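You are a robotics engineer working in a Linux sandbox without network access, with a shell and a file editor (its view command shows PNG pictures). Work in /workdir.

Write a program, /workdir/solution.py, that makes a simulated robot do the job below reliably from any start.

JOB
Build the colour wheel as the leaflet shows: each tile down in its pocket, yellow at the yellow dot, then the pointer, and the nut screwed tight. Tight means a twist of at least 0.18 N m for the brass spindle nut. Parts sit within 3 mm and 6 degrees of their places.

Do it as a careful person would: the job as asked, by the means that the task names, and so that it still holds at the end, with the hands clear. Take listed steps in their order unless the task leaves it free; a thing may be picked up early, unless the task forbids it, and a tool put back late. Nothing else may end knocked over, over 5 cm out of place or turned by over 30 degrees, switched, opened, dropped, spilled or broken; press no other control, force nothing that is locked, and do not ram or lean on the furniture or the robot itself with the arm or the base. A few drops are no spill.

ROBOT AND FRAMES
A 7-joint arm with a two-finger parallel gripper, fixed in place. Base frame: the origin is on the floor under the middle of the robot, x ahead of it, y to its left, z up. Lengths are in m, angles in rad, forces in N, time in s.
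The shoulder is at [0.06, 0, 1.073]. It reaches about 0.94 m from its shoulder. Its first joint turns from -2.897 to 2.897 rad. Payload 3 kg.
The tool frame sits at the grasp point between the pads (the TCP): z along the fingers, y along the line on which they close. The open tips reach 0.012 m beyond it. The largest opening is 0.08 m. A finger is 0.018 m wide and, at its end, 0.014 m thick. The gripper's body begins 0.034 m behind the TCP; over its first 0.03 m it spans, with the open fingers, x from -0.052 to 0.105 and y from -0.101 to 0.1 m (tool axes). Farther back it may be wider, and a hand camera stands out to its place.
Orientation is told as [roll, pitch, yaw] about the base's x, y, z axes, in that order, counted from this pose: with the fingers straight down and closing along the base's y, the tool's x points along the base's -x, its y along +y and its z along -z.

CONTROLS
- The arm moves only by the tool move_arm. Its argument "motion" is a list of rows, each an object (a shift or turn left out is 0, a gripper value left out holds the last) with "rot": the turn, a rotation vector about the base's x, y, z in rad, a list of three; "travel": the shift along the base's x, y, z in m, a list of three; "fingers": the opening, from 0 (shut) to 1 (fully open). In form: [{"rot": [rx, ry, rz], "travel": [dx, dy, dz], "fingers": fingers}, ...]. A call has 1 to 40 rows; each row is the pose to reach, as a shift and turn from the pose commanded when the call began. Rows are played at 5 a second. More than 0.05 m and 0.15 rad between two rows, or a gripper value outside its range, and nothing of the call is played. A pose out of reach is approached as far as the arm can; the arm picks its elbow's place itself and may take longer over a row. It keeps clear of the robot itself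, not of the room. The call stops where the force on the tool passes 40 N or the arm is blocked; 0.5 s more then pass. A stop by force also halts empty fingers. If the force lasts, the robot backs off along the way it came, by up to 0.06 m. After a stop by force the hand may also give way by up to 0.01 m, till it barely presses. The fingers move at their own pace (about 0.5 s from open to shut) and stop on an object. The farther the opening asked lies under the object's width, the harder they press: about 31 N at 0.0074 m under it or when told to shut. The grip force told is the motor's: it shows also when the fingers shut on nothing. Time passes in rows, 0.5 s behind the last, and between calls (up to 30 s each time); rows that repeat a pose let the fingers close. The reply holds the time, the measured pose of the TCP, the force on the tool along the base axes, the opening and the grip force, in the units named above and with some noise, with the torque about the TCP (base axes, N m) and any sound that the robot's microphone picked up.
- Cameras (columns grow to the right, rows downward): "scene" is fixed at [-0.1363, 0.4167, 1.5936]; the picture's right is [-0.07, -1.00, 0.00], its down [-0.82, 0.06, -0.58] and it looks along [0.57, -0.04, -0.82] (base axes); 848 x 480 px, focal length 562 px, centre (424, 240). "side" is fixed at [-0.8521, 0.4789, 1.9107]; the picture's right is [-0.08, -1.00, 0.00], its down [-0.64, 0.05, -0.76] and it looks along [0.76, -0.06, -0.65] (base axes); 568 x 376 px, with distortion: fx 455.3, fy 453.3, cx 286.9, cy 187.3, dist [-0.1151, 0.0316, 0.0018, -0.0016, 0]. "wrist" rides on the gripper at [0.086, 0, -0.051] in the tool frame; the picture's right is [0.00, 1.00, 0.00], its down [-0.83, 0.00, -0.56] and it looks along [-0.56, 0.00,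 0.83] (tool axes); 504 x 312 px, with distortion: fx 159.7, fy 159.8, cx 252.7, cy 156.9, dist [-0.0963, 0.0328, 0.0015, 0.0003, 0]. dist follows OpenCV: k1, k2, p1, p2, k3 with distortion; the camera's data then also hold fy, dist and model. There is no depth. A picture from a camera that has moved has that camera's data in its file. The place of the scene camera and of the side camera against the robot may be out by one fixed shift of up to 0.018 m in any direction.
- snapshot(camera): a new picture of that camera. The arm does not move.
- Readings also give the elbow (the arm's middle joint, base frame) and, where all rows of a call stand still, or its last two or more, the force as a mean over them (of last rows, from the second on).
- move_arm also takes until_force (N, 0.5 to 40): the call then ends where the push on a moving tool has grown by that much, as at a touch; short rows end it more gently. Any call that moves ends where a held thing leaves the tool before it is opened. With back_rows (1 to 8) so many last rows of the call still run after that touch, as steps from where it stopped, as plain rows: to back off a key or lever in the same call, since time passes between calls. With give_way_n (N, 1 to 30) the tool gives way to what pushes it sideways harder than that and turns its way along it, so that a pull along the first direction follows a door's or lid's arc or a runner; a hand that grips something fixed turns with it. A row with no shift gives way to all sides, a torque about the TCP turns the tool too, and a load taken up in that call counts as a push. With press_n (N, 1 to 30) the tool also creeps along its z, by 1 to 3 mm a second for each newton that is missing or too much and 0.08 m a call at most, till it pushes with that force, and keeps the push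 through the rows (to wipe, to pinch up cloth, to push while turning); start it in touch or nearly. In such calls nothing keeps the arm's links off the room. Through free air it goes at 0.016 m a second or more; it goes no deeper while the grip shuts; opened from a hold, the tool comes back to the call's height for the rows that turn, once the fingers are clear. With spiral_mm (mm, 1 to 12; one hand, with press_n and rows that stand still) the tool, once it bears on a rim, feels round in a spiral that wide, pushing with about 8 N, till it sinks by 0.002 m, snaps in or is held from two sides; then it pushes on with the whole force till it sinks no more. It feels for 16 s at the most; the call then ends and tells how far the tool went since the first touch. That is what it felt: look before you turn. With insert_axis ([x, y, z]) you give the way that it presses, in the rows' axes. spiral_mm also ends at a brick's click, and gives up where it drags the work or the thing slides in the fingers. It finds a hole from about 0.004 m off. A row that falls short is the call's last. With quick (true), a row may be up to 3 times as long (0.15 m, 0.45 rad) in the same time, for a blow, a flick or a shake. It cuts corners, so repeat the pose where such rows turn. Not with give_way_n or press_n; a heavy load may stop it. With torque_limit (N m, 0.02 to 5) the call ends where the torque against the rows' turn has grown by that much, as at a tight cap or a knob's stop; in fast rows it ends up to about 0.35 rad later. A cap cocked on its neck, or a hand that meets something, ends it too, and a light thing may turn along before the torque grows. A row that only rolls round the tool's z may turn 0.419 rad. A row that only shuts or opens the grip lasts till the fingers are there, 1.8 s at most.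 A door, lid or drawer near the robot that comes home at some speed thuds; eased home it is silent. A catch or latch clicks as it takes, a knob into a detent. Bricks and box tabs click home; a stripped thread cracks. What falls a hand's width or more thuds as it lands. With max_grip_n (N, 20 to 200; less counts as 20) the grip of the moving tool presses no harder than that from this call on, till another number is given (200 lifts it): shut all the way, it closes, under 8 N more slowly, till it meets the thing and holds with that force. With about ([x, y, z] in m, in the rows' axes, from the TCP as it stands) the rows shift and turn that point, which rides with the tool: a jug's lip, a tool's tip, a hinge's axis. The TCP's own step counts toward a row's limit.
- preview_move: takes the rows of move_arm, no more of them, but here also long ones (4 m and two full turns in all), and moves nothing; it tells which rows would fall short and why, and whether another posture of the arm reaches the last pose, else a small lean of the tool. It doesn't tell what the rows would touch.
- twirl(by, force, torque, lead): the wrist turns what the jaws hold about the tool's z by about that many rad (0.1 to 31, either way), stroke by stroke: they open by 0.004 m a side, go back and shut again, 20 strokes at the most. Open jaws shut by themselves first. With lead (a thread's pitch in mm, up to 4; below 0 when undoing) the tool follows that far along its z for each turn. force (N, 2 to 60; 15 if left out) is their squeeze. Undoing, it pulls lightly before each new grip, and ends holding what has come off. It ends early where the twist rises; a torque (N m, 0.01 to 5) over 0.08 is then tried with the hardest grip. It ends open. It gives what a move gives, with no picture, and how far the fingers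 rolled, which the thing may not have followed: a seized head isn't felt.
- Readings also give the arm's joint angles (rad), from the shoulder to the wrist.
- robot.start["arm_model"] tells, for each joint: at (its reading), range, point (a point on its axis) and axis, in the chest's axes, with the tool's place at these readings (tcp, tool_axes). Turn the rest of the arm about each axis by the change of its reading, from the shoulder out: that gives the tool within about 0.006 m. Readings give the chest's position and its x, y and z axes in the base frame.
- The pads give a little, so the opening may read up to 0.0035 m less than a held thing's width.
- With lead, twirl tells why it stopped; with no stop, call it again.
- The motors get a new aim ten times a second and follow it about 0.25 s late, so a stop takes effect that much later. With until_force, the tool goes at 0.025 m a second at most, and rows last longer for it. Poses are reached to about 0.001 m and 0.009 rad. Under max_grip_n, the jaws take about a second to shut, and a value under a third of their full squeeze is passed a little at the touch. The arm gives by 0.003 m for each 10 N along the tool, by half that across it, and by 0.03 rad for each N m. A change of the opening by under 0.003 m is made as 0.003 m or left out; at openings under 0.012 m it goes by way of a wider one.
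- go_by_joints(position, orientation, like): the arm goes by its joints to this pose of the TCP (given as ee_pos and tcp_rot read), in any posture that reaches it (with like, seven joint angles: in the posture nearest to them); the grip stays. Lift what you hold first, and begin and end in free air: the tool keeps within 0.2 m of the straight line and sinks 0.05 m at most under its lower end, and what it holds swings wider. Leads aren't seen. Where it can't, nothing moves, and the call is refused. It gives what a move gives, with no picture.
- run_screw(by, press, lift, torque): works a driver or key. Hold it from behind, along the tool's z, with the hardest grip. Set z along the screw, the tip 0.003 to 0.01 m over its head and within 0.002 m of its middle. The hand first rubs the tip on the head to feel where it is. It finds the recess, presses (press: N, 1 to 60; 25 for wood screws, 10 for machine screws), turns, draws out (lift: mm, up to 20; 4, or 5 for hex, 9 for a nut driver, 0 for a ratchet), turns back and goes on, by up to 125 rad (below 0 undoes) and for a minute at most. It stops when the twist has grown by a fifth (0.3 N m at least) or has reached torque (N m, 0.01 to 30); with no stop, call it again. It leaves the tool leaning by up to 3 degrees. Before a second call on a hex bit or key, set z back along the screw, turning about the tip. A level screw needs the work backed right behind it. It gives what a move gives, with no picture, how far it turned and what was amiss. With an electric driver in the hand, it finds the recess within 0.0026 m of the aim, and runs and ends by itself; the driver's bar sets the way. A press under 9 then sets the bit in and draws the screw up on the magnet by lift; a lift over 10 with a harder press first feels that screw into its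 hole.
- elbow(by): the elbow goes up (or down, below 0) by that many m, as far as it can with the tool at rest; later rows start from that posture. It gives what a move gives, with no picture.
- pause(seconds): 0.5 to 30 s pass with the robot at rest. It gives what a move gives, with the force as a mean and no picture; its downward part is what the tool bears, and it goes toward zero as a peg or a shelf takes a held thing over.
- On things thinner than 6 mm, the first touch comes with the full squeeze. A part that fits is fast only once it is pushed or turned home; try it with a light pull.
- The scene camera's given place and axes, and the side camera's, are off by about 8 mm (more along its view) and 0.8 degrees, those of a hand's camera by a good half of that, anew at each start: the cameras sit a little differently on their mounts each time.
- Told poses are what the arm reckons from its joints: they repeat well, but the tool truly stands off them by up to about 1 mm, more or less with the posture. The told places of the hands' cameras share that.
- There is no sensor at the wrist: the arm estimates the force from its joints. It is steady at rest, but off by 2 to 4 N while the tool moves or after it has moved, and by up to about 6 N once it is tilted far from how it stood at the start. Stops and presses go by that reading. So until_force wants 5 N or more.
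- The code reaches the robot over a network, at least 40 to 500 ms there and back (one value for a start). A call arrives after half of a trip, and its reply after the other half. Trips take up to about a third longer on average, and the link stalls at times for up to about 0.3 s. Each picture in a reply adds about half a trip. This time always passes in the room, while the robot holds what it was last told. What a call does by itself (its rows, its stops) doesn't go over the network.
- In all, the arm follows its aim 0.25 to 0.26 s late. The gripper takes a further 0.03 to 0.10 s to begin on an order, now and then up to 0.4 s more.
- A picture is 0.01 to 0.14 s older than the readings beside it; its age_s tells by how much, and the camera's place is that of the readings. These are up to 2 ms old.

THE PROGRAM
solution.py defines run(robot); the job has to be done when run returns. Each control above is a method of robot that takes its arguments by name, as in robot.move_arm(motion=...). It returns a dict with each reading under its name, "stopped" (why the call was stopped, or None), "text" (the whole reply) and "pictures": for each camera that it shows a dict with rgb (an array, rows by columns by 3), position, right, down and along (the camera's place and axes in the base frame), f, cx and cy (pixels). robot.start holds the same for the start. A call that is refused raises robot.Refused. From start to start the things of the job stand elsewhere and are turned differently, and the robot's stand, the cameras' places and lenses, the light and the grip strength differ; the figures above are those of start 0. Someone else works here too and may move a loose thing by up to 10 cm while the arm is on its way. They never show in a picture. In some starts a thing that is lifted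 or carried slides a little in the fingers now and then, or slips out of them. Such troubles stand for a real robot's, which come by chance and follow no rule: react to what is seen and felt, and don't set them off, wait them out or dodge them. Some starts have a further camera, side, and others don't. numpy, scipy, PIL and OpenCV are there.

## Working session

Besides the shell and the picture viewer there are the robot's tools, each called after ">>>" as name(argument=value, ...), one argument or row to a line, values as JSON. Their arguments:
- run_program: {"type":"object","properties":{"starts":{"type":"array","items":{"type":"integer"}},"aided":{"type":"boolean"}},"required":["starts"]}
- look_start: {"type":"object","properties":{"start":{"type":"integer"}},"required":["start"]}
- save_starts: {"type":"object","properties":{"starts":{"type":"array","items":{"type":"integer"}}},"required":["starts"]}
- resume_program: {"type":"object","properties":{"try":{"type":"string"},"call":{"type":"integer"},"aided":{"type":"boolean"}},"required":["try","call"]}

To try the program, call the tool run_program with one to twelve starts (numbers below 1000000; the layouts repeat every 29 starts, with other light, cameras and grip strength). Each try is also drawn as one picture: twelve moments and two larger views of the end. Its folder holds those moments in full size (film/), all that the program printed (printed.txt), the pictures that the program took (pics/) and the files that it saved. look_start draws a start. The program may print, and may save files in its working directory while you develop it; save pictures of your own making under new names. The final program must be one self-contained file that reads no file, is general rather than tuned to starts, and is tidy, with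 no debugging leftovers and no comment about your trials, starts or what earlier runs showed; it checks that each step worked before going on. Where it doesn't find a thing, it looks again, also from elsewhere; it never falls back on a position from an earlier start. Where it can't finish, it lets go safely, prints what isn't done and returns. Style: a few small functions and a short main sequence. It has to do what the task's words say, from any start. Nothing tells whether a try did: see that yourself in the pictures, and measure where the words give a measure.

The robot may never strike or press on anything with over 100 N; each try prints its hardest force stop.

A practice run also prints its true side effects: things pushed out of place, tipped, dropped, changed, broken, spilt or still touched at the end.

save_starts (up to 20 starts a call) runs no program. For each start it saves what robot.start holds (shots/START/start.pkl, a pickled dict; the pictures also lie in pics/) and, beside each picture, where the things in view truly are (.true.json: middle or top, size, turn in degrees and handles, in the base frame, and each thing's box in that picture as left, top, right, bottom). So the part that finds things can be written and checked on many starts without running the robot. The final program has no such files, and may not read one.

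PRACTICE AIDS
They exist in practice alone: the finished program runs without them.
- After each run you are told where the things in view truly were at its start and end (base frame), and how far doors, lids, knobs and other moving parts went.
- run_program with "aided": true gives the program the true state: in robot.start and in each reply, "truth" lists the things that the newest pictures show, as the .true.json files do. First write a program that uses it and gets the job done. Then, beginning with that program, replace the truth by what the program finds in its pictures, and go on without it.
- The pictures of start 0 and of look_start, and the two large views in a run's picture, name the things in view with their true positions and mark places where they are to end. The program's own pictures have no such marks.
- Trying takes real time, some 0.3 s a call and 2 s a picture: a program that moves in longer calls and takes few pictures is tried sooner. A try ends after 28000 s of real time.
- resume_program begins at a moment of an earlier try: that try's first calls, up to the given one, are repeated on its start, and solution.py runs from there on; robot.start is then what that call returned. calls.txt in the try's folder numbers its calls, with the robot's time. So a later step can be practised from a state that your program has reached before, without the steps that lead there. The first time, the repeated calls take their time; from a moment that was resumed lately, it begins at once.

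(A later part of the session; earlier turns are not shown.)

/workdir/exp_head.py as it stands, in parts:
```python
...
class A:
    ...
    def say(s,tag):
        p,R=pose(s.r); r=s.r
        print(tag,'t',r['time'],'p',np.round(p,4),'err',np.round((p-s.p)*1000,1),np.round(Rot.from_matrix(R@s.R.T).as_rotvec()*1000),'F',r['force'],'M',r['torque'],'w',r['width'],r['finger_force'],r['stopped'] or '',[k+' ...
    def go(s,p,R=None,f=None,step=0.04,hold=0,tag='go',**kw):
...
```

```bash
mkdir -p /workdir/src; cd /workdir; cat > src/a_geometry.py <<'EOF'
"""Builds the colour wheel: kites, triangles, ring tiles, then the pointer and the nut.

Things are found by matching their outlines in the pictures and are then measured by fitting
their edges. Poses are 4x4 matrices. A stance is the tool's [x, y, z, roll, pitch, yaw], with
the yaw unwrapped so that it also tells how far the wrist is wound.
"""
import itertools
from dataclasses import dataclass

import cv2
import numpy as np
from scipy.optimize import linear_sum_assignment
from scipy.spatial import cKDTree
from scipy.spatial.transform import Rotation

MM = 0.001
DEG = np.pi / 180
UP = np.array([0.0, 0.0, 1.0])
BENCH_HEIGHT = 0.74  # a first guess only: the hand camera measures it


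# ---------------------------------------------------------------- geometry

def frame(x=0.0, y=0.0, z=0.0, roll=0.0, pitch=0.0, yaw=0.0):
    pose = np.eye(4)
    pose[:3, :3] = Rotation.from_euler("xyz", [roll, pitch, yaw]).as_matrix()
    pose[:3, 3] = x, y, z
    return pose


def apply(pose, points):
    return points @ pose[:3, :3].T + pose[:3, 3]


def inverse(pose):
    return np.linalg.inv(pose)


def heading(pose):
    return np.arctan2(pose[1, 0], pose[0, 0])


def tilt(pose):
    return np.arccos(np.clip(pose[2, 2], -1, 1))


def wrap(angle, period=2 * np.pi):
    return (angle + period / 2) % period - period / 2


def distance(a, b):
    """The horizontal distance between two poses."""
    return np.linalg.norm(a[:2, 3] - b[:2, 3])


def turned(outline, angle):
    return outline @ frame(yaw=angle)[:2, :2].T


def polygon(radius, sides=24, phase=0.0):
    angles = phase + np.arange(sides) * 2 * np.pi / sides
    return radius * np.c_[np.cos(angles), np.sin(angles)]


def mirrored(*corners_mm):
    """The anticlockwise outline whose left half has these corners."""
    half = np.array(corners_mm, float) * MM
    return np.r_[half * [1, -1], half[::-1][half[::-1, 1] > 0]]


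def side_lines(outline):
    """Outward normals and offsets of the sides of an anticlockwise outline."""
    along = np.roll(outline, -1, 0) - outline
    normals = np.c_[along[:, 1], -along[:, 0]] / np.linalg.norm(along, axis=1)[:, None]
    return normals, (normals * outline).sum(1)


def inset(outline, margin):
    normals, offsets = side_lines(outline)
    return np.array([np.linalg.solve(normals[[i - 1, i]], offsets[[i - 1, i]] - margin)
                     for i in range(len(outline))])


def rim(outline, z, rise=0.0, wall=False, spacing=2 * MM):
    """Edge samples round an outline: rows of point, face normal, face height and wall flag.

    The face runs `rise` up from the edge. A wall is a pocket's side: it looks inward and is dark.
    """
    rows = []
    for start, end, normal in zip(outline, np.roll(outline, -1, 0), side_lines(outline)[0]):
        count = max(1, int(np.linalg.norm(end - start) / spacing) - 1)
        for share in np.arange(1, count + 1) / (count + 1):
            rows.append([*(start + share * (end - start)), z, *(-normal if wall else normal), 0, rise, wall])
    return np.array(rows)


class Prism:
    """An upright convex solid."""

    def __init__(self, outline, low, high):
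        self.outline, self.low, self.high = outline, low, high
        normals, offsets = side_lines(outline)
        self.normals = np.r_[np.c_[normals, np.zeros(len(outline))], [UP, -UP]]
        self.offsets = np.r_[offsets, high, -low]

    def edges(self):
        height = self.high - self.low
        return np.r_[rim(self.outline, self.high, -height), rim(self.outline, self.low, height)]

    def corners(self):
        return np.array([[x, y, z] for x, y in self.outline for z in (self.low, self.high)])

    def hides(self, points, eye, margin=-0.05 * MM):
        """Which lines of sight from the points to the eye pass through the solid."""
        room = self.offsets + margin - points @ self.normals.T
        rate = (eye - points) @ self.normals.T + 1e-12
        enter = np.where(rate < 0, room / rate, 0).max(1)
        leave = np.where(rate > 0, room / rate, 1).min(1)
        return np.maximum(enter, 0) < leave


# ---------------------------------------------------------------- the kit

TILE_TOP, KNOB_TOP, TILE_PLAY = 12 * MM, 27.8 * MM, 0.7 * MM
TRAY_RADIUS, TRAY_TOP, POCKET_FLOOR = 120.7 * MM, 29.2 * MM, 22.2 * MM
SPINDLE_SHOULDER, SPINDLE_TOP = 53.6 * MM, 81 * MM
HUB_TOP, NUT_TOP, THREAD_PITCH_MM = 16.6 * MM, 15.6 * MM, 1.25

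# Each pocket as it lies along the tray's x axis, and how far out its tile's knob stands.
POCKETS = {"kite": (mirrored((9.4, 13.4), (18.3, 28.8), (62.6, 3.2)), 30.3 * MM),
           "triangle": (mirrored((36.9, 45.6), (43.0, 45.6), (69.4, 0)), 48.5 * MM),
           "ring": (mirrored((72.4, 17.9), (109.0, 27.7), (112.1, 9.7)), 93.3 * MM)}

# Colour: its hue, and its place on the wheel in degrees anticlockwise from the yellow dot.
COLOURS = {"yellow": (57, 0), "lime": (85, 30), "green": (138, 60), "teal": (182, 90),
           "blue": (216, 120), "indigo": (250, 150), "violet": (272, 180), "magenta": (322, 210),
           "red": (353, 240), "vermilion": (8, 270), "orange": (22, 300), "amber": (40, 330)}
PRIMARIES, SECONDARIES = ("yellow", "red", "blue"), ("orange", "violet", "green")
TERTIARIES = ("amber", "vermilion", "magenta", "indigo", "teal", "lime")


@dataclass(eq=False)
class Shape:
    """A kind of thing, with its origin on the bench under its knob or hole."""
    kind: str
    solids: list
    edges: np.ndarray
    key: np.ndarray  # the edge samples at one height by which it is recognised from above
    symmetry: int = 1
    flats: int = 0  # the faces of what the fingers hold; 0 if that is round
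    grip_width: float = 12.5 * MM
    grip_height: float = KNOB_TOP


def tile_shape(kind, square_knob=False):
    pocket, knob_radius = POCKETS[kind]
    body = Prism(inset(pocket, TILE_PLAY) - [knob_radius, 0], 1.7 * MM, TILE_TOP)
    knob = Prism(polygon(8.4 * MM, 4, 45 * DEG) if square_knob else polygon(6.7 * MM, 16), TILE_TOP, KNOB_TOP)
    return Shape(kind, [body, knob], np.r_[body.edges(), knob.edges()], rim(body.outline, TILE_TOP),
                 flats=4 if square_knob else 0, grip_width=(11.6 if square_knob else 12.5) * MM)


def pointer_shape():
    hub = Prism(polygon(10.9 * MM), 0, HUB_TOP)
    arm = mirrored((9.5, 5.9), (40, 5.9), (54.6, 0))
    arms = [Prism(turned(arm, k * 120 * DEG), 0.8 * MM, 3 * MM) for k in range(3)]
    key = np.vstack([rim(a.outline, a.high) for a in arms])
    key = key[np.hypot(key[:, 0], key[:, 1]) > 14 * MM]
    edges = np.vstack([hub.edges(), key, rim(polygon(4.3 * MM, 12), HUB_TOP)])
    return Shape("pointer", [hub, *arms], edges, key, 3, 0, 20.5 * MM, 18 * MM)


def nut_shape():
    body = Prism(polygon(15.05 * MM, 12, 15 * DEG), 4.7 * MM, NUT_TOP)
    hole = rim(polygon(4.1 * MM, 12), NUT_TOP)
    return Shape("nut", [body], np.r_[body.edges(), hole], np.r_[rim(body.outline, NUT_TOP), hole],
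                 12, 12, 28.4 * MM, 17 * MM)


def tray_shape(open_pockets):
    """The tray with the walls of the given pockets, each a kind and an angle."""
    depth, outer = TRAY_TOP - POCKET_FLOOR, rim(polygon(TRAY_RADIUS, 120), TRAY_TOP, spacing=4 * MM)
    edges = [outer]
    for kind, angle in open_pockets:
        outline = turned(POCKETS[kind][0], angle)
        edges += [rim(outline, TRAY_TOP, -depth, True, 4 * MM), rim(outline, POCKET_FLOOR, depth, True, 4 * MM)]
    edges = np.vstack(edges)
    spindle = [Prism(polygon(6.5 * MM, 12), TRAY_TOP, SPINDLE_SHOULDER),
               Prism(polygon(4 * MM, 12), SPINDLE_SHOULDER, SPINDLE_TOP)]
    return Shape("tray", spindle, edges, edges[edges[:, 2] == TRAY_TOP], 3)


@dataclass(eq=False)
class Part:
    name: str
    shape: Shape
    seat: np.ndarray  # where it belongs, in the tray's frame
    step: int  # the step of the leaflet that adds it
    hue: float = None
    pose: np.ndarray = None  # where it was last seen; None while it is not known
    seated: np.ndarray = None  # where it sits in the tray's frame once it is in


def parts_list():
    """All parts, in the leaflet's order."""
    groups = [("kite", PRIMARIES), ("triangle", SECONDARIES),
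              ("ring", PRIMARIES + SECONDARIES), ("ring", TERTIARIES)]
    parts = []
    for step, (kind, colours) in enumerate(groups):
        shape = tile_shape(kind, colours == TERTIARIES)
        for colour in colours:
            hue, angle = COLOURS[colour]
            seat = frame(yaw=angle * DEG) @ frame(POCKETS[kind][1], 0, POCKET_FLOOR)
            parts.append(Part(f"{colour} {kind} tile", shape, seat, step, hue))
    return parts + [Part("pointer", pointer_shape(), frame(z=SPINDLE_SHOULDER), 4),
                    Part("nut", nut_shape(), frame(z=SPINDLE_SHOULDER + HUB_TOP), 5)]

EOF
cat > src/b_vision.py <<'EOF'

# ---------------------------------------------------------------- pictures

class View:
    """One picture with its camera. `mount` corrects the told pose of that camera."""

    def __init__(self, picture, mount=np.eye(4), tool=None, opening=0.0):
        self.rgb, self.tool = picture["rgb"], tool
        self.focus = np.array([picture["f"], picture.get("fy", picture["f"])])
        self.centre = np.array([picture["cx"], picture["cy"]])
        self.lens = np.asarray(picture.get("dist", np.zeros(5)), float)
        self.told = np.eye(4)
        axes = np.c_[picture["right"], picture["down"], picture["along"]]
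        self.told[:3, :3], self.told[:3, 3] = Rotation.from_matrix(axes).as_matrix(), picture["position"]
        self.remount(mount)
        self.smooth = cv2.GaussianBlur(cv2.cvtColor(self.rgb.astype(np.float32), cv2.COLOR_RGB2YCrCb), (0, 0), 0.5)
        self.opening = opening

    def remount(self, mount):
        self.pose = self.told @ mount
        self.eye = self.pose[:3, 3]
        self.unblocked = None

    def project(self, points):
        local = (points - self.eye) @ self.pose[:3, :3]
        depth = np.maximum(local[..., 2], 1e-4)
        x, y = np.clip(local[..., 0] / depth, -2.5, 2.5), np.clip(local[..., 1] / depth, -2.5, 2.5)
        k1, k2, p1, p2, k3 = self.lens
        r2 = x * x + y * y
        gain = 1 + r2 * (k1 + r2 * (k2 + r2 * k3))
        return self.centre + self.focus * np.stack([x * gain + 2 * p1 * x * y + p2 * (r2 + 2 * x * x),
                                                    y * gain + 2 * p2 * x * y + p1 * (r2 + 2 * y * y)], -1)

    def rays(self, pixels):
        """Unit lines of sight through the pixels, in the base frame."""
        flat = cv2.undistortPointsIter((pixels.astype(float) - self.centre)[:, None] / self.focus, np.eye(3),
                                       self.lens, None, None, (cv2.TERM_CRITERIA_COUNT, 30, 0))[:, 0]
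        rays = np.c_[flat, np.ones(len(flat))] @ self.pose[:3, :3].T
        return rays / np.linalg.norm(rays, axis=1)[:, None]

    def shows(self, pixels):
        """Which pixels lie in the picture and beside the fingers."""
        if self.unblocked is None:
            self.unblocked = np.pad(np.ones(np.subtract(self.rgb.shape[:2], 8), np.uint8), 4)
            for piece in [] if self.tool is None else finger_pieces(self.opening):
                hull = cv2.convexHull(self.project(apply(self.tool, piece)).round().astype(np.int32))
                cv2.fillConvexPoly(self.unblocked, hull, 0)
            self.unblocked = cv2.erode(self.unblocked, np.ones((5, 5), np.uint8))
        index = np.clip(pixels.round().astype(int), 0, np.array(self.rgb.shape[1::-1]) - 1)
        return self.unblocked[index[..., 1], index[..., 0]] > 0


def finger_pieces(opening):
    """The corners of convex pieces that cover both fingers, in the tool frame."""
    cuts = [(12, 9, 0, 14), (-8, 9, 0, 16), (-26, 11, 5, 27), (-40, 11, 0, 28)]  # z, half x, inner and outer y
    for side, pair in itertools.product((-1, 1), zip(cuts, cuts[1:])):
        yield np.array([[x * MM, side * (opening / 2 + y * MM), z * MM]
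                        for z, half, inner, outer in pair for x in (-half, half) for y in (inner, outer)])


def sample(image, pixels, method=cv2.INTER_LINEAR):
    pixels = pixels.astype(np.float32)
    return cv2.remap(image, pixels[..., 0], pixels[..., 1], method, borderMode=cv2.BORDER_REPLICATE)


def in_sight(view, shape, pose, points, blockers=()):
    """Which of a thing's points are hidden neither by itself, the fingers nor the blockers."""
    world = apply(pose, points)
    clear = view.shows(view.project(world))
    for solid in shape.solids:
        clear &= ~solid.hides(points, apply(inverse(pose), view.eye))
    for other, other_pose in blockers:
        local = inverse(other_pose)
        for solid in other.solids:
            clear &= ~solid.hides(apply(local, world), apply(local, view.eye), 0.8 * MM)
    return clear


def find_edges(view, shape, pose, reach, blockers):
    """For the visible edge samples: their points, image normals, the picture's edges and which were found."""
    edges = shape.edges[in_sight(view, shape, pose, shape.edges[:, :3], blockers)]
    points, faces, rise, wall = edges[:, :3], edges[:, 3:6], edges[:, 6], edges[:, 7] > 0
    pixels = view.project(apply(pose, points))
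    along = view.project(apply(pose, points + 0.1 * MM * np.cross(UP, faces))) - pixels
    along /= np.linalg.norm(along, axis=1)[:, None] + 1e-12
    normals = np.c_[-along[:, 1], along[:, 0]]
    width = ((view.project(apply(pose, points + rise[:, None] * UP)) - pixels) * normals).sum(1)
    facing = ((apply(inverse(pose), view.eye) - points) * faces).sum(1) > 0
    thin = abs(width) < 2.5
    keep = np.where(wall, facing & ~thin, ~(facing & thin & (rise < 0)))
    if not keep.any():
        return points[keep], normals[keep], pixels[keep], keep[keep]
    points, pixels, along, normals, width, wall = (a[keep] for a in (points, pixels, along, normals, width, wall))
    steps = np.arange(-reach - 1, reach + 1.01, 0.25)
    across = pixels[:, None] + steps[:, None] * normals[:, None]
    profile = sum(sample(view.smooth, across + k * along[:, None], cv2.INTER_CUBIC) for k in (-0.8, 0, 0.8)) / 3
    slope, steps = profile[:, 4:] - profile[:, :-4], steps[3:-3]
    strength = np.where(wall[:, None], -slope[..., 0] * np.sign(width)[:, None], np.linalg.norm(slope, axis=2))
    before, middle, after = strength[:, :-2], strength[:, 1:-1], strength[:, 2:]
    score = ((middle >= before) & (middle > after)) * middle * np.exp(-0.5 * (steps / reach) ** 2)
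    best = np.arange(len(points)), score.argmax(1)
    bend = np.minimum(before[best] - 2 * middle[best] + after[best], -1e-6)
    offset = steps[best[1]] + np.clip(0.125 * (before[best] - after[best]) / bend, -0.25, 0.25)
    return points, normals, pixels + offset[:, None] * normals, score[best] > 4


def fit(shape, pose, views, slack, reaches=(3, 2, 1.5, 1.2), blockers=(), mount_slack=None):
    """Moves a shape till its edges lie on the pictures' edges. Returns the pose and the share that agrees.

    `slack` is how far the pose may plausibly be off, as x, y, z, roll, pitch, yaw in its own frame.
    With `mount_slack`, the camera's mount is fitted too, and the views are left corrected.
    """
    mount = inverse(views[0].told) @ views[0].pose
    slack = np.r_[slack, np.zeros(6) if mount_slack is None else mount_slack]
    free, change = np.flatnonzero(slack), np.zeros(12)

    def misses(trial):
        moved = pose @ frame(*trial[:6])
        if mount_slack is not None:
            remounted = mount @ frame(*trial[6:])
            for view in views:
                view.remount(remounted)
        return np.concatenate([((view.project(apply(moved, points)) - edge) * normals).sum(1)
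                               for view, (points, normals, edge, _) in zip(views, seen)])

    for reach in reaches:
        seen = [find_edges(view, shape, pose @ frame(*change[:6]), reach, blockers) for view in views]
        found = np.concatenate([s[3] for s in seen])
        if found.sum() < 12:
            return pose, 0.0
        slopes = np.array([misses(change + 1e-5 * np.eye(12)[i]) for i in free]).T
        miss, step = misses(change), np.zeros(len(free))
        slopes = (slopes - miss[:, None]) / 1e-5
        for scale in reach * np.array([1, 0.6, 0.4, 0.3, 0.25, 0.25]):
            weights = found / (1 + ((miss + slopes @ step) / scale) ** 2) / (2 * scale) ** 2
            step = -np.linalg.solve((slopes.T * weights) @ slopes + np.diag(slack[free] ** -2.0),
                                    (slopes.T * weights) @ miss + change[free] / slack[free] ** 2)
        change[free] += step
        miss = misses(change)
    return pose @ frame(*change[:6]), np.mean(found & (abs(miss) < 0.6))


def ground_grid(centre, half, cell, z):
    """Points on a level square; rows run along y and columns along x."""
    steps = np.arange(-half, half + cell / 2, cell)
    x, y = np.meshgrid(centre[0] + steps, centre[1] + steps)
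    return np.dstack([x, y, np.full_like(x, z)])


def edge_directions(views, grid):
    """The pictures' edges as they would lie on the grid, each as a vector at twice its angle."""
    total, weight = 0, 1e-6
    for view in views:
        pixels = view.project(grid)
        image = cv2.GaussianBlur(sample(view.smooth, pixels), (0, 0), 0.7)
        slope = cv2.Sobel(image, -1, 1, 0) + 1j * cv2.Sobel(image, -1, 0, 1)
        doubled = (slope ** 2).sum(2)
        sight = view.eye - grid
        worth = view.shows(pixels) * (sight[..., 2] / (sight ** 2).sum(2)) ** 3
        total, weight = total + worth * doubled / (abs(doubled) + 30 ** 2), weight + worth
    return total / weight


def match(shape, views, centre, half, base, cell=1.5 * MM, count=1, step=5 * DEG):
    """The `count` poses at which a shape standing at height `base` best matches the edges, with their scores."""
    size = int(np.hypot(*shape.key[:, :2].T).max() / cell) + 2
    grid = ground_grid(centre, half + size * cell, cell, base + shape.key[0, 2])
    field = edge_directions(views, grid)
    parts = [np.ascontiguousarray(p, np.float32) for p in (field.real, field.imag)]
    best = best_yaw = 0
    for yaw in np.arange(0, 2 * np.pi / shape.symmetry - 1e-6, step):
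        cells = (turned(shape.key[:, :2], yaw) / cell).round().astype(int) + size
        kernel = np.zeros((2 * size + 1, 2 * size + 1), complex)
        np.add.at(kernel, (cells[:, 1], cells[:, 0]), ((shape.key[:, 3] + 1j * shape.key[:, 4]) * np.exp(1j * yaw)) ** 2)
        score = (cv2.filter2D(parts[0], -1, kernel.real) + cv2.filter2D(parts[1], -1, kernel.imag)) / len(cells)
        best_yaw, best = np.where(score > best, yaw, best_yaw), np.maximum(score, best)
    best, best_yaw, grid = (a[size:-size, size:-size].copy() for a in (best, best_yaw, grid))
    found = []
    for _ in range(count):
        peak = np.unravel_index(best.argmax(), best.shape)
        found.append((frame(*grid[peak][:2], base, yaw=best_yaw[peak]), best[peak]))
        cv2.circle(best, (int(peak[1]), int(peak[0])), int(12 * MM / cell), 0, -1)
    return found

EOF
cat > src/c_arm.py <<'EOF'

# ---------------------------------------------------------------- the arm

SHOULDER = np.array([0.06, 0.0, 1.073])
FINGERS_DOWN = np.diag([-1.0, 1.0, -1.0, 1.0])
MAX_OPENING = 0.08
WIND_RANGE = (-1.8, 3.45)  # the tool's yaw less the arm's bearing that the last joint allows


def tool_pose(stance):
    return frame(*stance) @ FINGERS_DOWN


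def bearing(point):
    return np.arctan2(point[1] - SHOULDER[1], point[0] - SHOULDER[0])


def polar(angle, radius):
    return SHOULDER[:2] + radius * np.array([np.cos(angle), np.sin(angle)])


class Arm:
    def __init__(self, robot):
        self.robot, self.reading, self.mount = robot, robot.start, np.eye(4)
        self.aim = np.zeros(6)
        self.aim[5] = bearing(self.reading["ee_pos"]) - self.reading["joint angles"][6]
        self.aim = self.stance

    @property
    def stance(self):
        stance = np.r_[self.reading["ee_pos"], self.reading["tcp_rot"]]
        stance[5] = self.aim[5] + wrap(stance[5] - self.aim[5])
        return stance

    @property
    def tool(self):
        return tool_pose(self.stance)

    @property
    def opening(self):
        return self.reading["width"]

    def move(self, goal, opening=None, step=0.04, **options):
        """Goes straight to a stance. Returns whether it got there without a stop."""
        start, goal = self.aim.copy(), np.array(goal, float)
        count = int(max(np.linalg.norm(goal[:3] - start[:3]) / step, abs(goal[3:] - start[3:]).sum() / 0.14)) + 1
        path = np.linspace(start, goal, count + 1)[1:]
        for leg in np.array_split(path, (count + 19) // 20):
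            rows = [self.row(stance, opening) for stance in leg]
            self.reading, self.aim = self.robot.move_arm(motion=rows, **options), leg[-1].copy()
            if self.reading["stopped"]:
                self.aim = self.stance
                return False
        return True

    def row(self, stance, opening):
        turn = (frame(*stance) @ inverse(frame(*self.aim)))[:3, :3]
        row = {"travel": (stance[:3] - self.aim[:3]).tolist(), "rot": Rotation.from_matrix(turn).as_rotvec().tolist()}
        return row if opening is None else {**row, "fingers": float(np.clip(opening / MAX_OPENING, 0, 1))}

    def look(self):
        return View(self.robot.snapshot(camera="wrist")["pictures"]["wrist"], self.mount, self.tool, self.opening)

EOF
cat src/a_geometry.py src/b_vision.py src/c_arm.py > lib.py
cat > t13.py <<'EOF'
from lib import *
import pickle,time
F,cal=pickle.load(open('frames.pkl','rb'))
parts=parts_list(); tray=tray_shape([(p.shape.kind,heading(p.seat)) for p in parts[:18]])
for i in range(29):
    s=pickle.load(open(f'shots/{i}/start.pkl','rb')); o=[]
    for cam in ('scene','side'):
        t=time.time(); m=match(tray,[View(s['pictures'][cam])],[0.3,0],0.7,0.74,3*MM,4,10*DEG); c=m[0][0]
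        o.append((((c[:2,3]-F[i][:2])*1000).round().tolist(),round(np.degrees(wrap(heading(c)-F[i][2],2*np.pi/3))),[round(float(x[1]),2) for x in m]))
    print(i,o,round(time.time()-t,1))
EOF
python3 t13.py
```

```text
0 [([15.0, 11.0], -4, [0.52, 0.36, 0.32, 0.32]), ([15.0, 20.0], 6, [0.53, 0.32, 0.29, 0.28])] 0.8
1 [([39.0, -24.0], -4, [0.57, 0.39, 0.36, 0.31]), ([12.0, 0.0], 6, [0.58, 0.35, 0.33, 0.31])] 0.8
2 [([13.0, 5.0], -4, [0.51, 0.4, 0.36, 0.29]), ([19.0, -31.0], 6, [0.48, 0.31, 0.29, 0.29])] 0.8
3 [([16.0, -12.0], -4, [0.53, 0.35, 0.31, 0.3]), ([16.0, 9.0], 6, [0.56, 0.34, 0.34, 0.32])] 0.8
4 [([22.0, -10.0], 1, [0.63, 0.53, 0.42, 0.28]), ([19.0, -10.0], 1, [0.61, 0.56, 0.41, 0.3])] 0.8
5 [([12.0, 3.0], 0, [0.7, 0.49, 0.38, 0.33]), ([3.0, -6.0], 0, [0.63, 0.42, 0.37, 0.3])] 0.8
6 [([14.0, -1.0], -4, [0.51, 0.37, 0.29, 0.28]), ([11.0, -7.0], 6, [0.47, 0.38, 0.32, 0.28])] 0.8
7 [([3.0, -9.0], 5, [0.54, 0.37, 0.31, 0.29]), ([-12.0, -6.0], -5, [0.53, 0.35, 0.32, 0.29])] 0.8
8 [([-10.0, 20.0], 6, [0.52, 0.35, 0.3, 0.3]), ([2.0, 5.0], -4, [0.49, 0.35, 0.3, 0.28])] 0.8
9 [([10.0, -14.0], -4, [0.5, 0.33, 0.31, 0.3]), ([-8.0, 7.0], -4, [0.5, 0.31, 0.29, 0.29])] 0.7
10 [([-11.0, -18.0], 6, [0.56, 0.34, 0.31, 0.31]), ([7.0, -9.0], -4, [0.5, 0.29, 0.29, 0.29])] 0.8
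11 [([-8.0, -13.0], 0, [0.71, 0.53, 0.39, 0.35]), ([7.0, 14.0], 0, [0.55, 0.52, 0.35, 0.31])] 0.8
12 [([24.0, -24.0], -4, [0.53, 0.34, 0.34, 0.28]), ([18.0, -15.0], -4, [0.57, 0.43, 0.38, 0.33])] 0.8
13 [([5.0, -1.0], 5, [0.53, 0.37, 0.33, 0.33]), ([-7.0, -10.0], 5, [0.45, 0.32, 0.32, 0.26])] 0.7
14 [([9.0, -40.0], -5, [0.55, 0.35, 0.33, 0.26]), ([9.0, -13.0], -5, [0.52, 0.32, 0.3, 0.29])] 0.7
15 [([-9.0, -13.0], 1, [0.63, 0.34, 0.31, 0.29]), ([-6.0, 8.0], 1, [0.61, 0.51, 0.39, 0.36])] 0.8
16 [([18.0, -3.0], -4, [0.53, 0.33, 0.32, 0.32]), ([-6.0, -0.0], 6, [0.52, 0.37, 0.33, 0.31])] 0.8
17 [([-12.0, -6.0], -4, [0.53, 0.35, 0.34, 0.3]), ([-3.0, -6.0], -4, [0.56, 0.33, 0.32, 0.32])] 0.8
18 [([16.0, -8.0], 5, [0.56, 0.38, 0.33, 0.3]), ([7.0, 1.0], 5, [0.55, 0.34, 0.34, 0.32])] 0.8
19 [([22.0, -16.0], 6, [0.53, 0.32, 0.31, 0.3]), ([28.0, -7.0], -4, [0.55, 0.35, 0.31, 0.31])] 0.7
20 [([27.0, -1.0], -4, [0.55, 0.36, 0.32, 0.29]), ([9.0, 8.0], 6, [0.5, 0.32, 0.28, 0.27])] 0.8
21 [([11.0, -22.0], 1, [0.64, 0.46, 0.4, 0.24]), ([-1.0, 8.0], 1, [0.6, 0.55, 0.46, 0.31])] 0.7
22 [([21.0, -1.0], 6, [0.48, 0.37, 0.35, 0.32]), ([12.0, 5.0], -4, [0.49, 0.34, 0.32, 0.3])] 0.7
23 [([17.0, -19.0], 5, [0.57, 0.39, 0.34, 0.3]), ([11.0, -13.0], -5, [0.55, 0.41, 0.35, 0.28])] 0.7
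24 [([14.0, -12.0], -5, [0.52, 0.36, 0.32, 0.31]), ([11.0, 12.0], 5, [0.51, 0.36, 0.32, 0.3])] 0.7
25 [([-8.0, -7.0], 6, [0.55, 0.48, 0.36, 0.35]), ([-8.0, -1.0], -4, [0.44, 0.27, 0.24, 0.24])] 0.7
26 [([-6.0, -21.0], 0, [0.68, 0.46, 0.45, 0.25]), ([18.0, -33.0], 0, [0.56, 0.48, 0.34, 0.3])] 0.8
27 [([5.0, -7.0], -5, [0.52, 0.32, 0.32, 0.28]), ([-4.0, -7.0], -5, [0.51, 0.28, 0.27, 0.26])] 0.7
28 [([16.0, 3.0], 6, [0.56, 0.34, 0.31, 0.3]), ([4.0, -12.0], -4, [0.54, 0.36, 0.33, 0.26])] 0.8
```

```bash
cd /workdir; ls; ls src; cat src/a_geometry.py
```

```text
cal0.npy
cal1.npy
edge.py
exp_head.py
frames.pkl
geo.py
lib.py
pics
runs
sheet.py
shots
solution.py
src
start0
t1.py
t10.py
t11.py
t12.py
t13.py
t2.py
t3.py
t4.py
t5.py
t6.py
t7.py
t8.py
t9.py
v
a_geometry.py
b_vision.py
c_arm.py
"""Builds the colour wheel: kites, triangles, ring tiles, then the pointer and the nut.

Things are found by matching their outlines in the pictures and are then measured by fitting
their edges. Poses are 4x4 matrices. A stance is the tool's [x, y, z, roll, pitch, yaw], with
the yaw unwrapped so that it also tells how far the wrist is wound.
"""
import itertools
from dataclasses import dataclass

import cv2
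import numpy as np
from scipy.optimize import linear_sum_assignment
from scipy.spatial import cKDTree
from scipy.spatial.transform import Rotation

MM = 0.001
DEG = np.pi / 180
UP = np.array([0.0, 0.0, 1.0])
BENCH_HEIGHT = 0.74  # a first guess only: the hand camera measures it


# ---------------------------------------------------------------- geometry

def frame(x=0.0, y=0.0, z=0.0, roll=0.0, pitch=0.0, yaw=0.0):
    pose = np.eye(4)
    pose[:3, :3] = Rotation.from_euler("xyz", [roll, pitch, yaw]).as_matrix()
    pose[:3, 3] = x, y, z
    return pose


def apply(pose, points):
    return points @ pose[:3, :3].T + pose[:3, 3]


def inverse(pose):
    return np.linalg.inv(pose)


def heading(pose):
    return np.arctan2(pose[1, 0], pose[0, 0])


def tilt(pose):
    return np.arccos(np.clip(pose[2, 2], -1, 1))


def wrap(angle, period=2 * np.pi):
    return (angle + period / 2) % period - period / 2


def distance(a, b):
    """The horizontal distance between two poses."""
    return np.linalg.norm(a[:2, 3] - b[:2, 3])


def turned(outline, angle):
    return outline @ frame(yaw=angle)[:2, :2].T


def polygon(radius, sides=24, phase=0.0):
    angles = phase + np.arange(sides) * 2 * np.pi / sides
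    return radius * np.c_[np.cos(angles), np.sin(angles)]


def mirrored(*corners_mm):
    """The anticlockwise outline whose left half has these corners."""
    half = np.array(corners_mm, float) * MM
    return np.r_[half * [1, -1], half[::-1][half[::-1, 1] > 0]]


def side_lines(outline):
    """Outward normals and offsets of the sides of an anticlockwise outline."""
    along = np.roll(outline, -1, 0) - outline
    normals = np.c_[along[:, 1], -along[:, 0]] / np.linalg.norm(along, axis=1)[:, None]
    return normals, (normals * outline).sum(1)


def inset(outline, margin):
    normals, offsets = side_lines(outline)
    return np.array([np.linalg.solve(normals[[i - 1, i]], offsets[[i - 1, i]] - margin)
                     for i in range(len(outline))])


def rim(outline, z, rise=0.0, wall=False, spacing=2 * MM):
    """Edge samples round an outline: rows of point, face normal, face height and wall flag.

    The face runs `rise` up from the edge. A wall is a pocket's side: it looks inward and is dark.
    """
    rows = []
    for start, end, normal in zip(outline, np.roll(outline, -1, 0), side_lines(outline)[0]):
        count = max(1, int(np.linalg.norm(end - start) / spacing) - 1)
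        for share in np.arange(1, count + 1) / (count + 1):
            rows.append([*(start + share * (end - start)), z, *(-normal if wall else normal), 0, rise, wall])
    return np.array(rows)


class Prism:
    """An upright convex solid."""

    def __init__(self, outline, low, high):
        self.outline, self.low, self.high = outline, low, high
        normals, offsets = side_lines(outline)
        self.normals = np.r_[np.c_[normals, np.zeros(len(outline))], [UP, -UP]]
        self.offsets = np.r_[offsets, high, -low]

    def edges(self):
        height = self.high - self.low
        return np.r_[rim(self.outline, self.high, -height), rim(self.outline, self.low, height)]

    def corners(self):
        return np.array([[x, y, z] for x, y in self.outline for z in (self.low, self.high)])

    def hides(self, points, eye, margin=-0.05 * MM):
        """Which lines of sight from the points to the eye pass through the solid."""
        room = self.offsets + margin - points @ self.normals.T
        rate = (eye - points) @ self.normals.T + 1e-12
        enter = np.where(rate < 0, room / rate, 0).max(1)
        leave = np.where(rate > 0, room / rate, 1).min(1)
        return np.maximum(enter, 0) < leave


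# ---------------------------------------------------------------- the kit

TILE_TOP, KNOB_TOP, TILE_PLAY = 12 * MM, 27.8 * MM, 0.7 * MM
TRAY_RADIUS, TRAY_TOP, POCKET_FLOOR = 120.7 * MM, 29.2 * MM, 22.2 * MM
SPINDLE_SHOULDER, SPINDLE_TOP = 53.6 * MM, 81 * MM
HUB_TOP, NUT_TOP, THREAD_PITCH_MM = 16.6 * MM, 15.6 * MM, 1.25

# Each pocket as it lies along the tray's x axis, and how far out its tile's knob stands.
POCKETS = {"kite": (mirrored((9.4, 13.4), (18.3, 28.8), (62.6, 3.2)), 30.3 * MM),
           "triangle": (mirrored((36.9, 45.6), (43.0, 45.6), (69.4, 0)), 48.5 * MM),
           "ring": (mirrored((72.4, 17.9), (109.0, 27.7), (112.1, 9.7)), 93.3 * MM)}

# Colour: its hue, and its place on the wheel in degrees anticlockwise from the yellow dot.
COLOURS = {"yellow": (57, 0), "lime": (85, 30), "green": (138, 60), "teal": (182, 90),
           "blue": (216, 120), "indigo": (250, 150), "violet": (272, 180), "magenta": (322, 210),
           "red": (353, 240), "vermilion": (8, 270), "orange": (22, 300), "amber": (40, 330)}
PRIMARIES, SECONDARIES = ("yellow", "red", "blue"), ("orange", "violet", "green")
TERTIARIES = ("amber", "vermilion", "magenta", "indigo", "teal", "lime")


@dataclass(eq=False)
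class Shape:
    """A kind of thing, with its origin on the bench under its knob or hole."""
    kind: str
    solids: list
    edges: np.ndarray
    key: np.ndarray  # the edge samples at one height by which it is recognised from above
    symmetry: int = 1
    flats: int = 0  # the faces of what the fingers hold; 0 if that is round
    grip_width: float = 12.5 * MM
    grip_height: float = KNOB_TOP


def tile_shape(kind, square_knob=False):
    pocket, knob_radius = POCKETS[kind]
    body = Prism(inset(pocket, TILE_PLAY) - [knob_radius, 0], 1.7 * MM, TILE_TOP)
    knob = Prism(polygon(8.4 * MM, 4, 45 * DEG) if square_knob else polygon(6.7 * MM, 16), TILE_TOP, KNOB_TOP)
    return Shape(kind, [body, knob], np.r_[body.edges(), knob.edges()], rim(body.outline, TILE_TOP),
                 flats=4 if square_knob else 0, grip_width=(11.6 if square_knob else 12.5) * MM)


def pointer_shape():
    hub = Prism(polygon(10.9 * MM), 0, HUB_TOP)
    arm = mirrored((9.5, 5.9), (40, 5.9), (54.6, 0))
    arms = [Prism(turned(arm, k * 120 * DEG), 0.8 * MM, 3 * MM) for k in range(3)]
    key = np.vstack([rim(a.outline, a.high) for a in arms])
    key = key[np.hypot(key[:, 0], key[:, 1]) > 14 * MM]
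    edges = np.vstack([hub.edges(), key, rim(polygon(4.3 * MM, 12), HUB_TOP)])
    return Shape("pointer", [hub, *arms], edges, key, 3, 0, 20.5 * MM, 18 * MM)


def nut_shape():
    body = Prism(polygon(15.05 * MM, 12, 15 * DEG), 4.7 * MM, NUT_TOP)
    hole = rim(polygon(4.1 * MM, 12), NUT_TOP)
    return Shape("nut", [body], np.r_[body.edges(), hole], np.r_[rim(body.outline, NUT_TOP), hole],
                 12, 12, 28.4 * MM, 17 * MM)


def tray_shape(open_pockets):
    """The tray with the walls of the given pockets, each a kind and an angle."""
    depth, outer = TRAY_TOP - POCKET_FLOOR, rim(polygon(TRAY_RADIUS, 120), TRAY_TOP, spacing=4 * MM)
    edges = [outer]
    for kind, angle in open_pockets:
        outline = turned(POCKETS[kind][0], angle)
        edges += [rim(outline, TRAY_TOP, -depth, True, 4 * MM), rim(outline, POCKET_FLOOR, depth, True, 4 * MM)]
    edges = np.vstack(edges)
    spindle = [Prism(polygon(6.5 * MM, 12), TRAY_TOP, SPINDLE_SHOULDER),
               Prism(polygon(4 * MM, 12), SPINDLE_SHOULDER, SPINDLE_TOP)]
    return Shape("tray", spindle, edges, edges[edges[:, 2] == TRAY_TOP], 3)


@dataclass(eq=False)
class Part:
    name: str
    shape: Shape
    seat: np.ndarray  # where it belongs, in the tray's frame
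    step: int  # the step of the leaflet that adds it
    hue: float = None
    pose: np.ndarray = None  # where it was last seen; None while it is not known
    seated: np.ndarray = None  # where it sits in the tray's frame once it is in


def parts_list():
    """All parts, in the leaflet's order."""
    groups = [("kite", PRIMARIES), ("triangle", SECONDARIES),
              ("ring", PRIMARIES + SECONDARIES), ("ring", TERTIARIES)]
    parts = []
    for step, (kind, colours) in enumerate(groups):
        shape = tile_shape(kind, colours == TERTIARIES)
        for colour in colours:
            hue, angle = COLOURS[colour]
            seat = frame(yaw=angle * DEG) @ frame(POCKETS[kind][1], 0, POCKET_FLOOR)
            parts.append(Part(f"{colour} {kind} tile", shape, seat, step, hue))
    return parts + [Part("pointer", pointer_shape(), frame(z=SPINDLE_SHOULDER), 4),
                    Part("nut", nut_shape(), frame(z=SPINDLE_SHOULDER + HUB_TOP), 5)]
```

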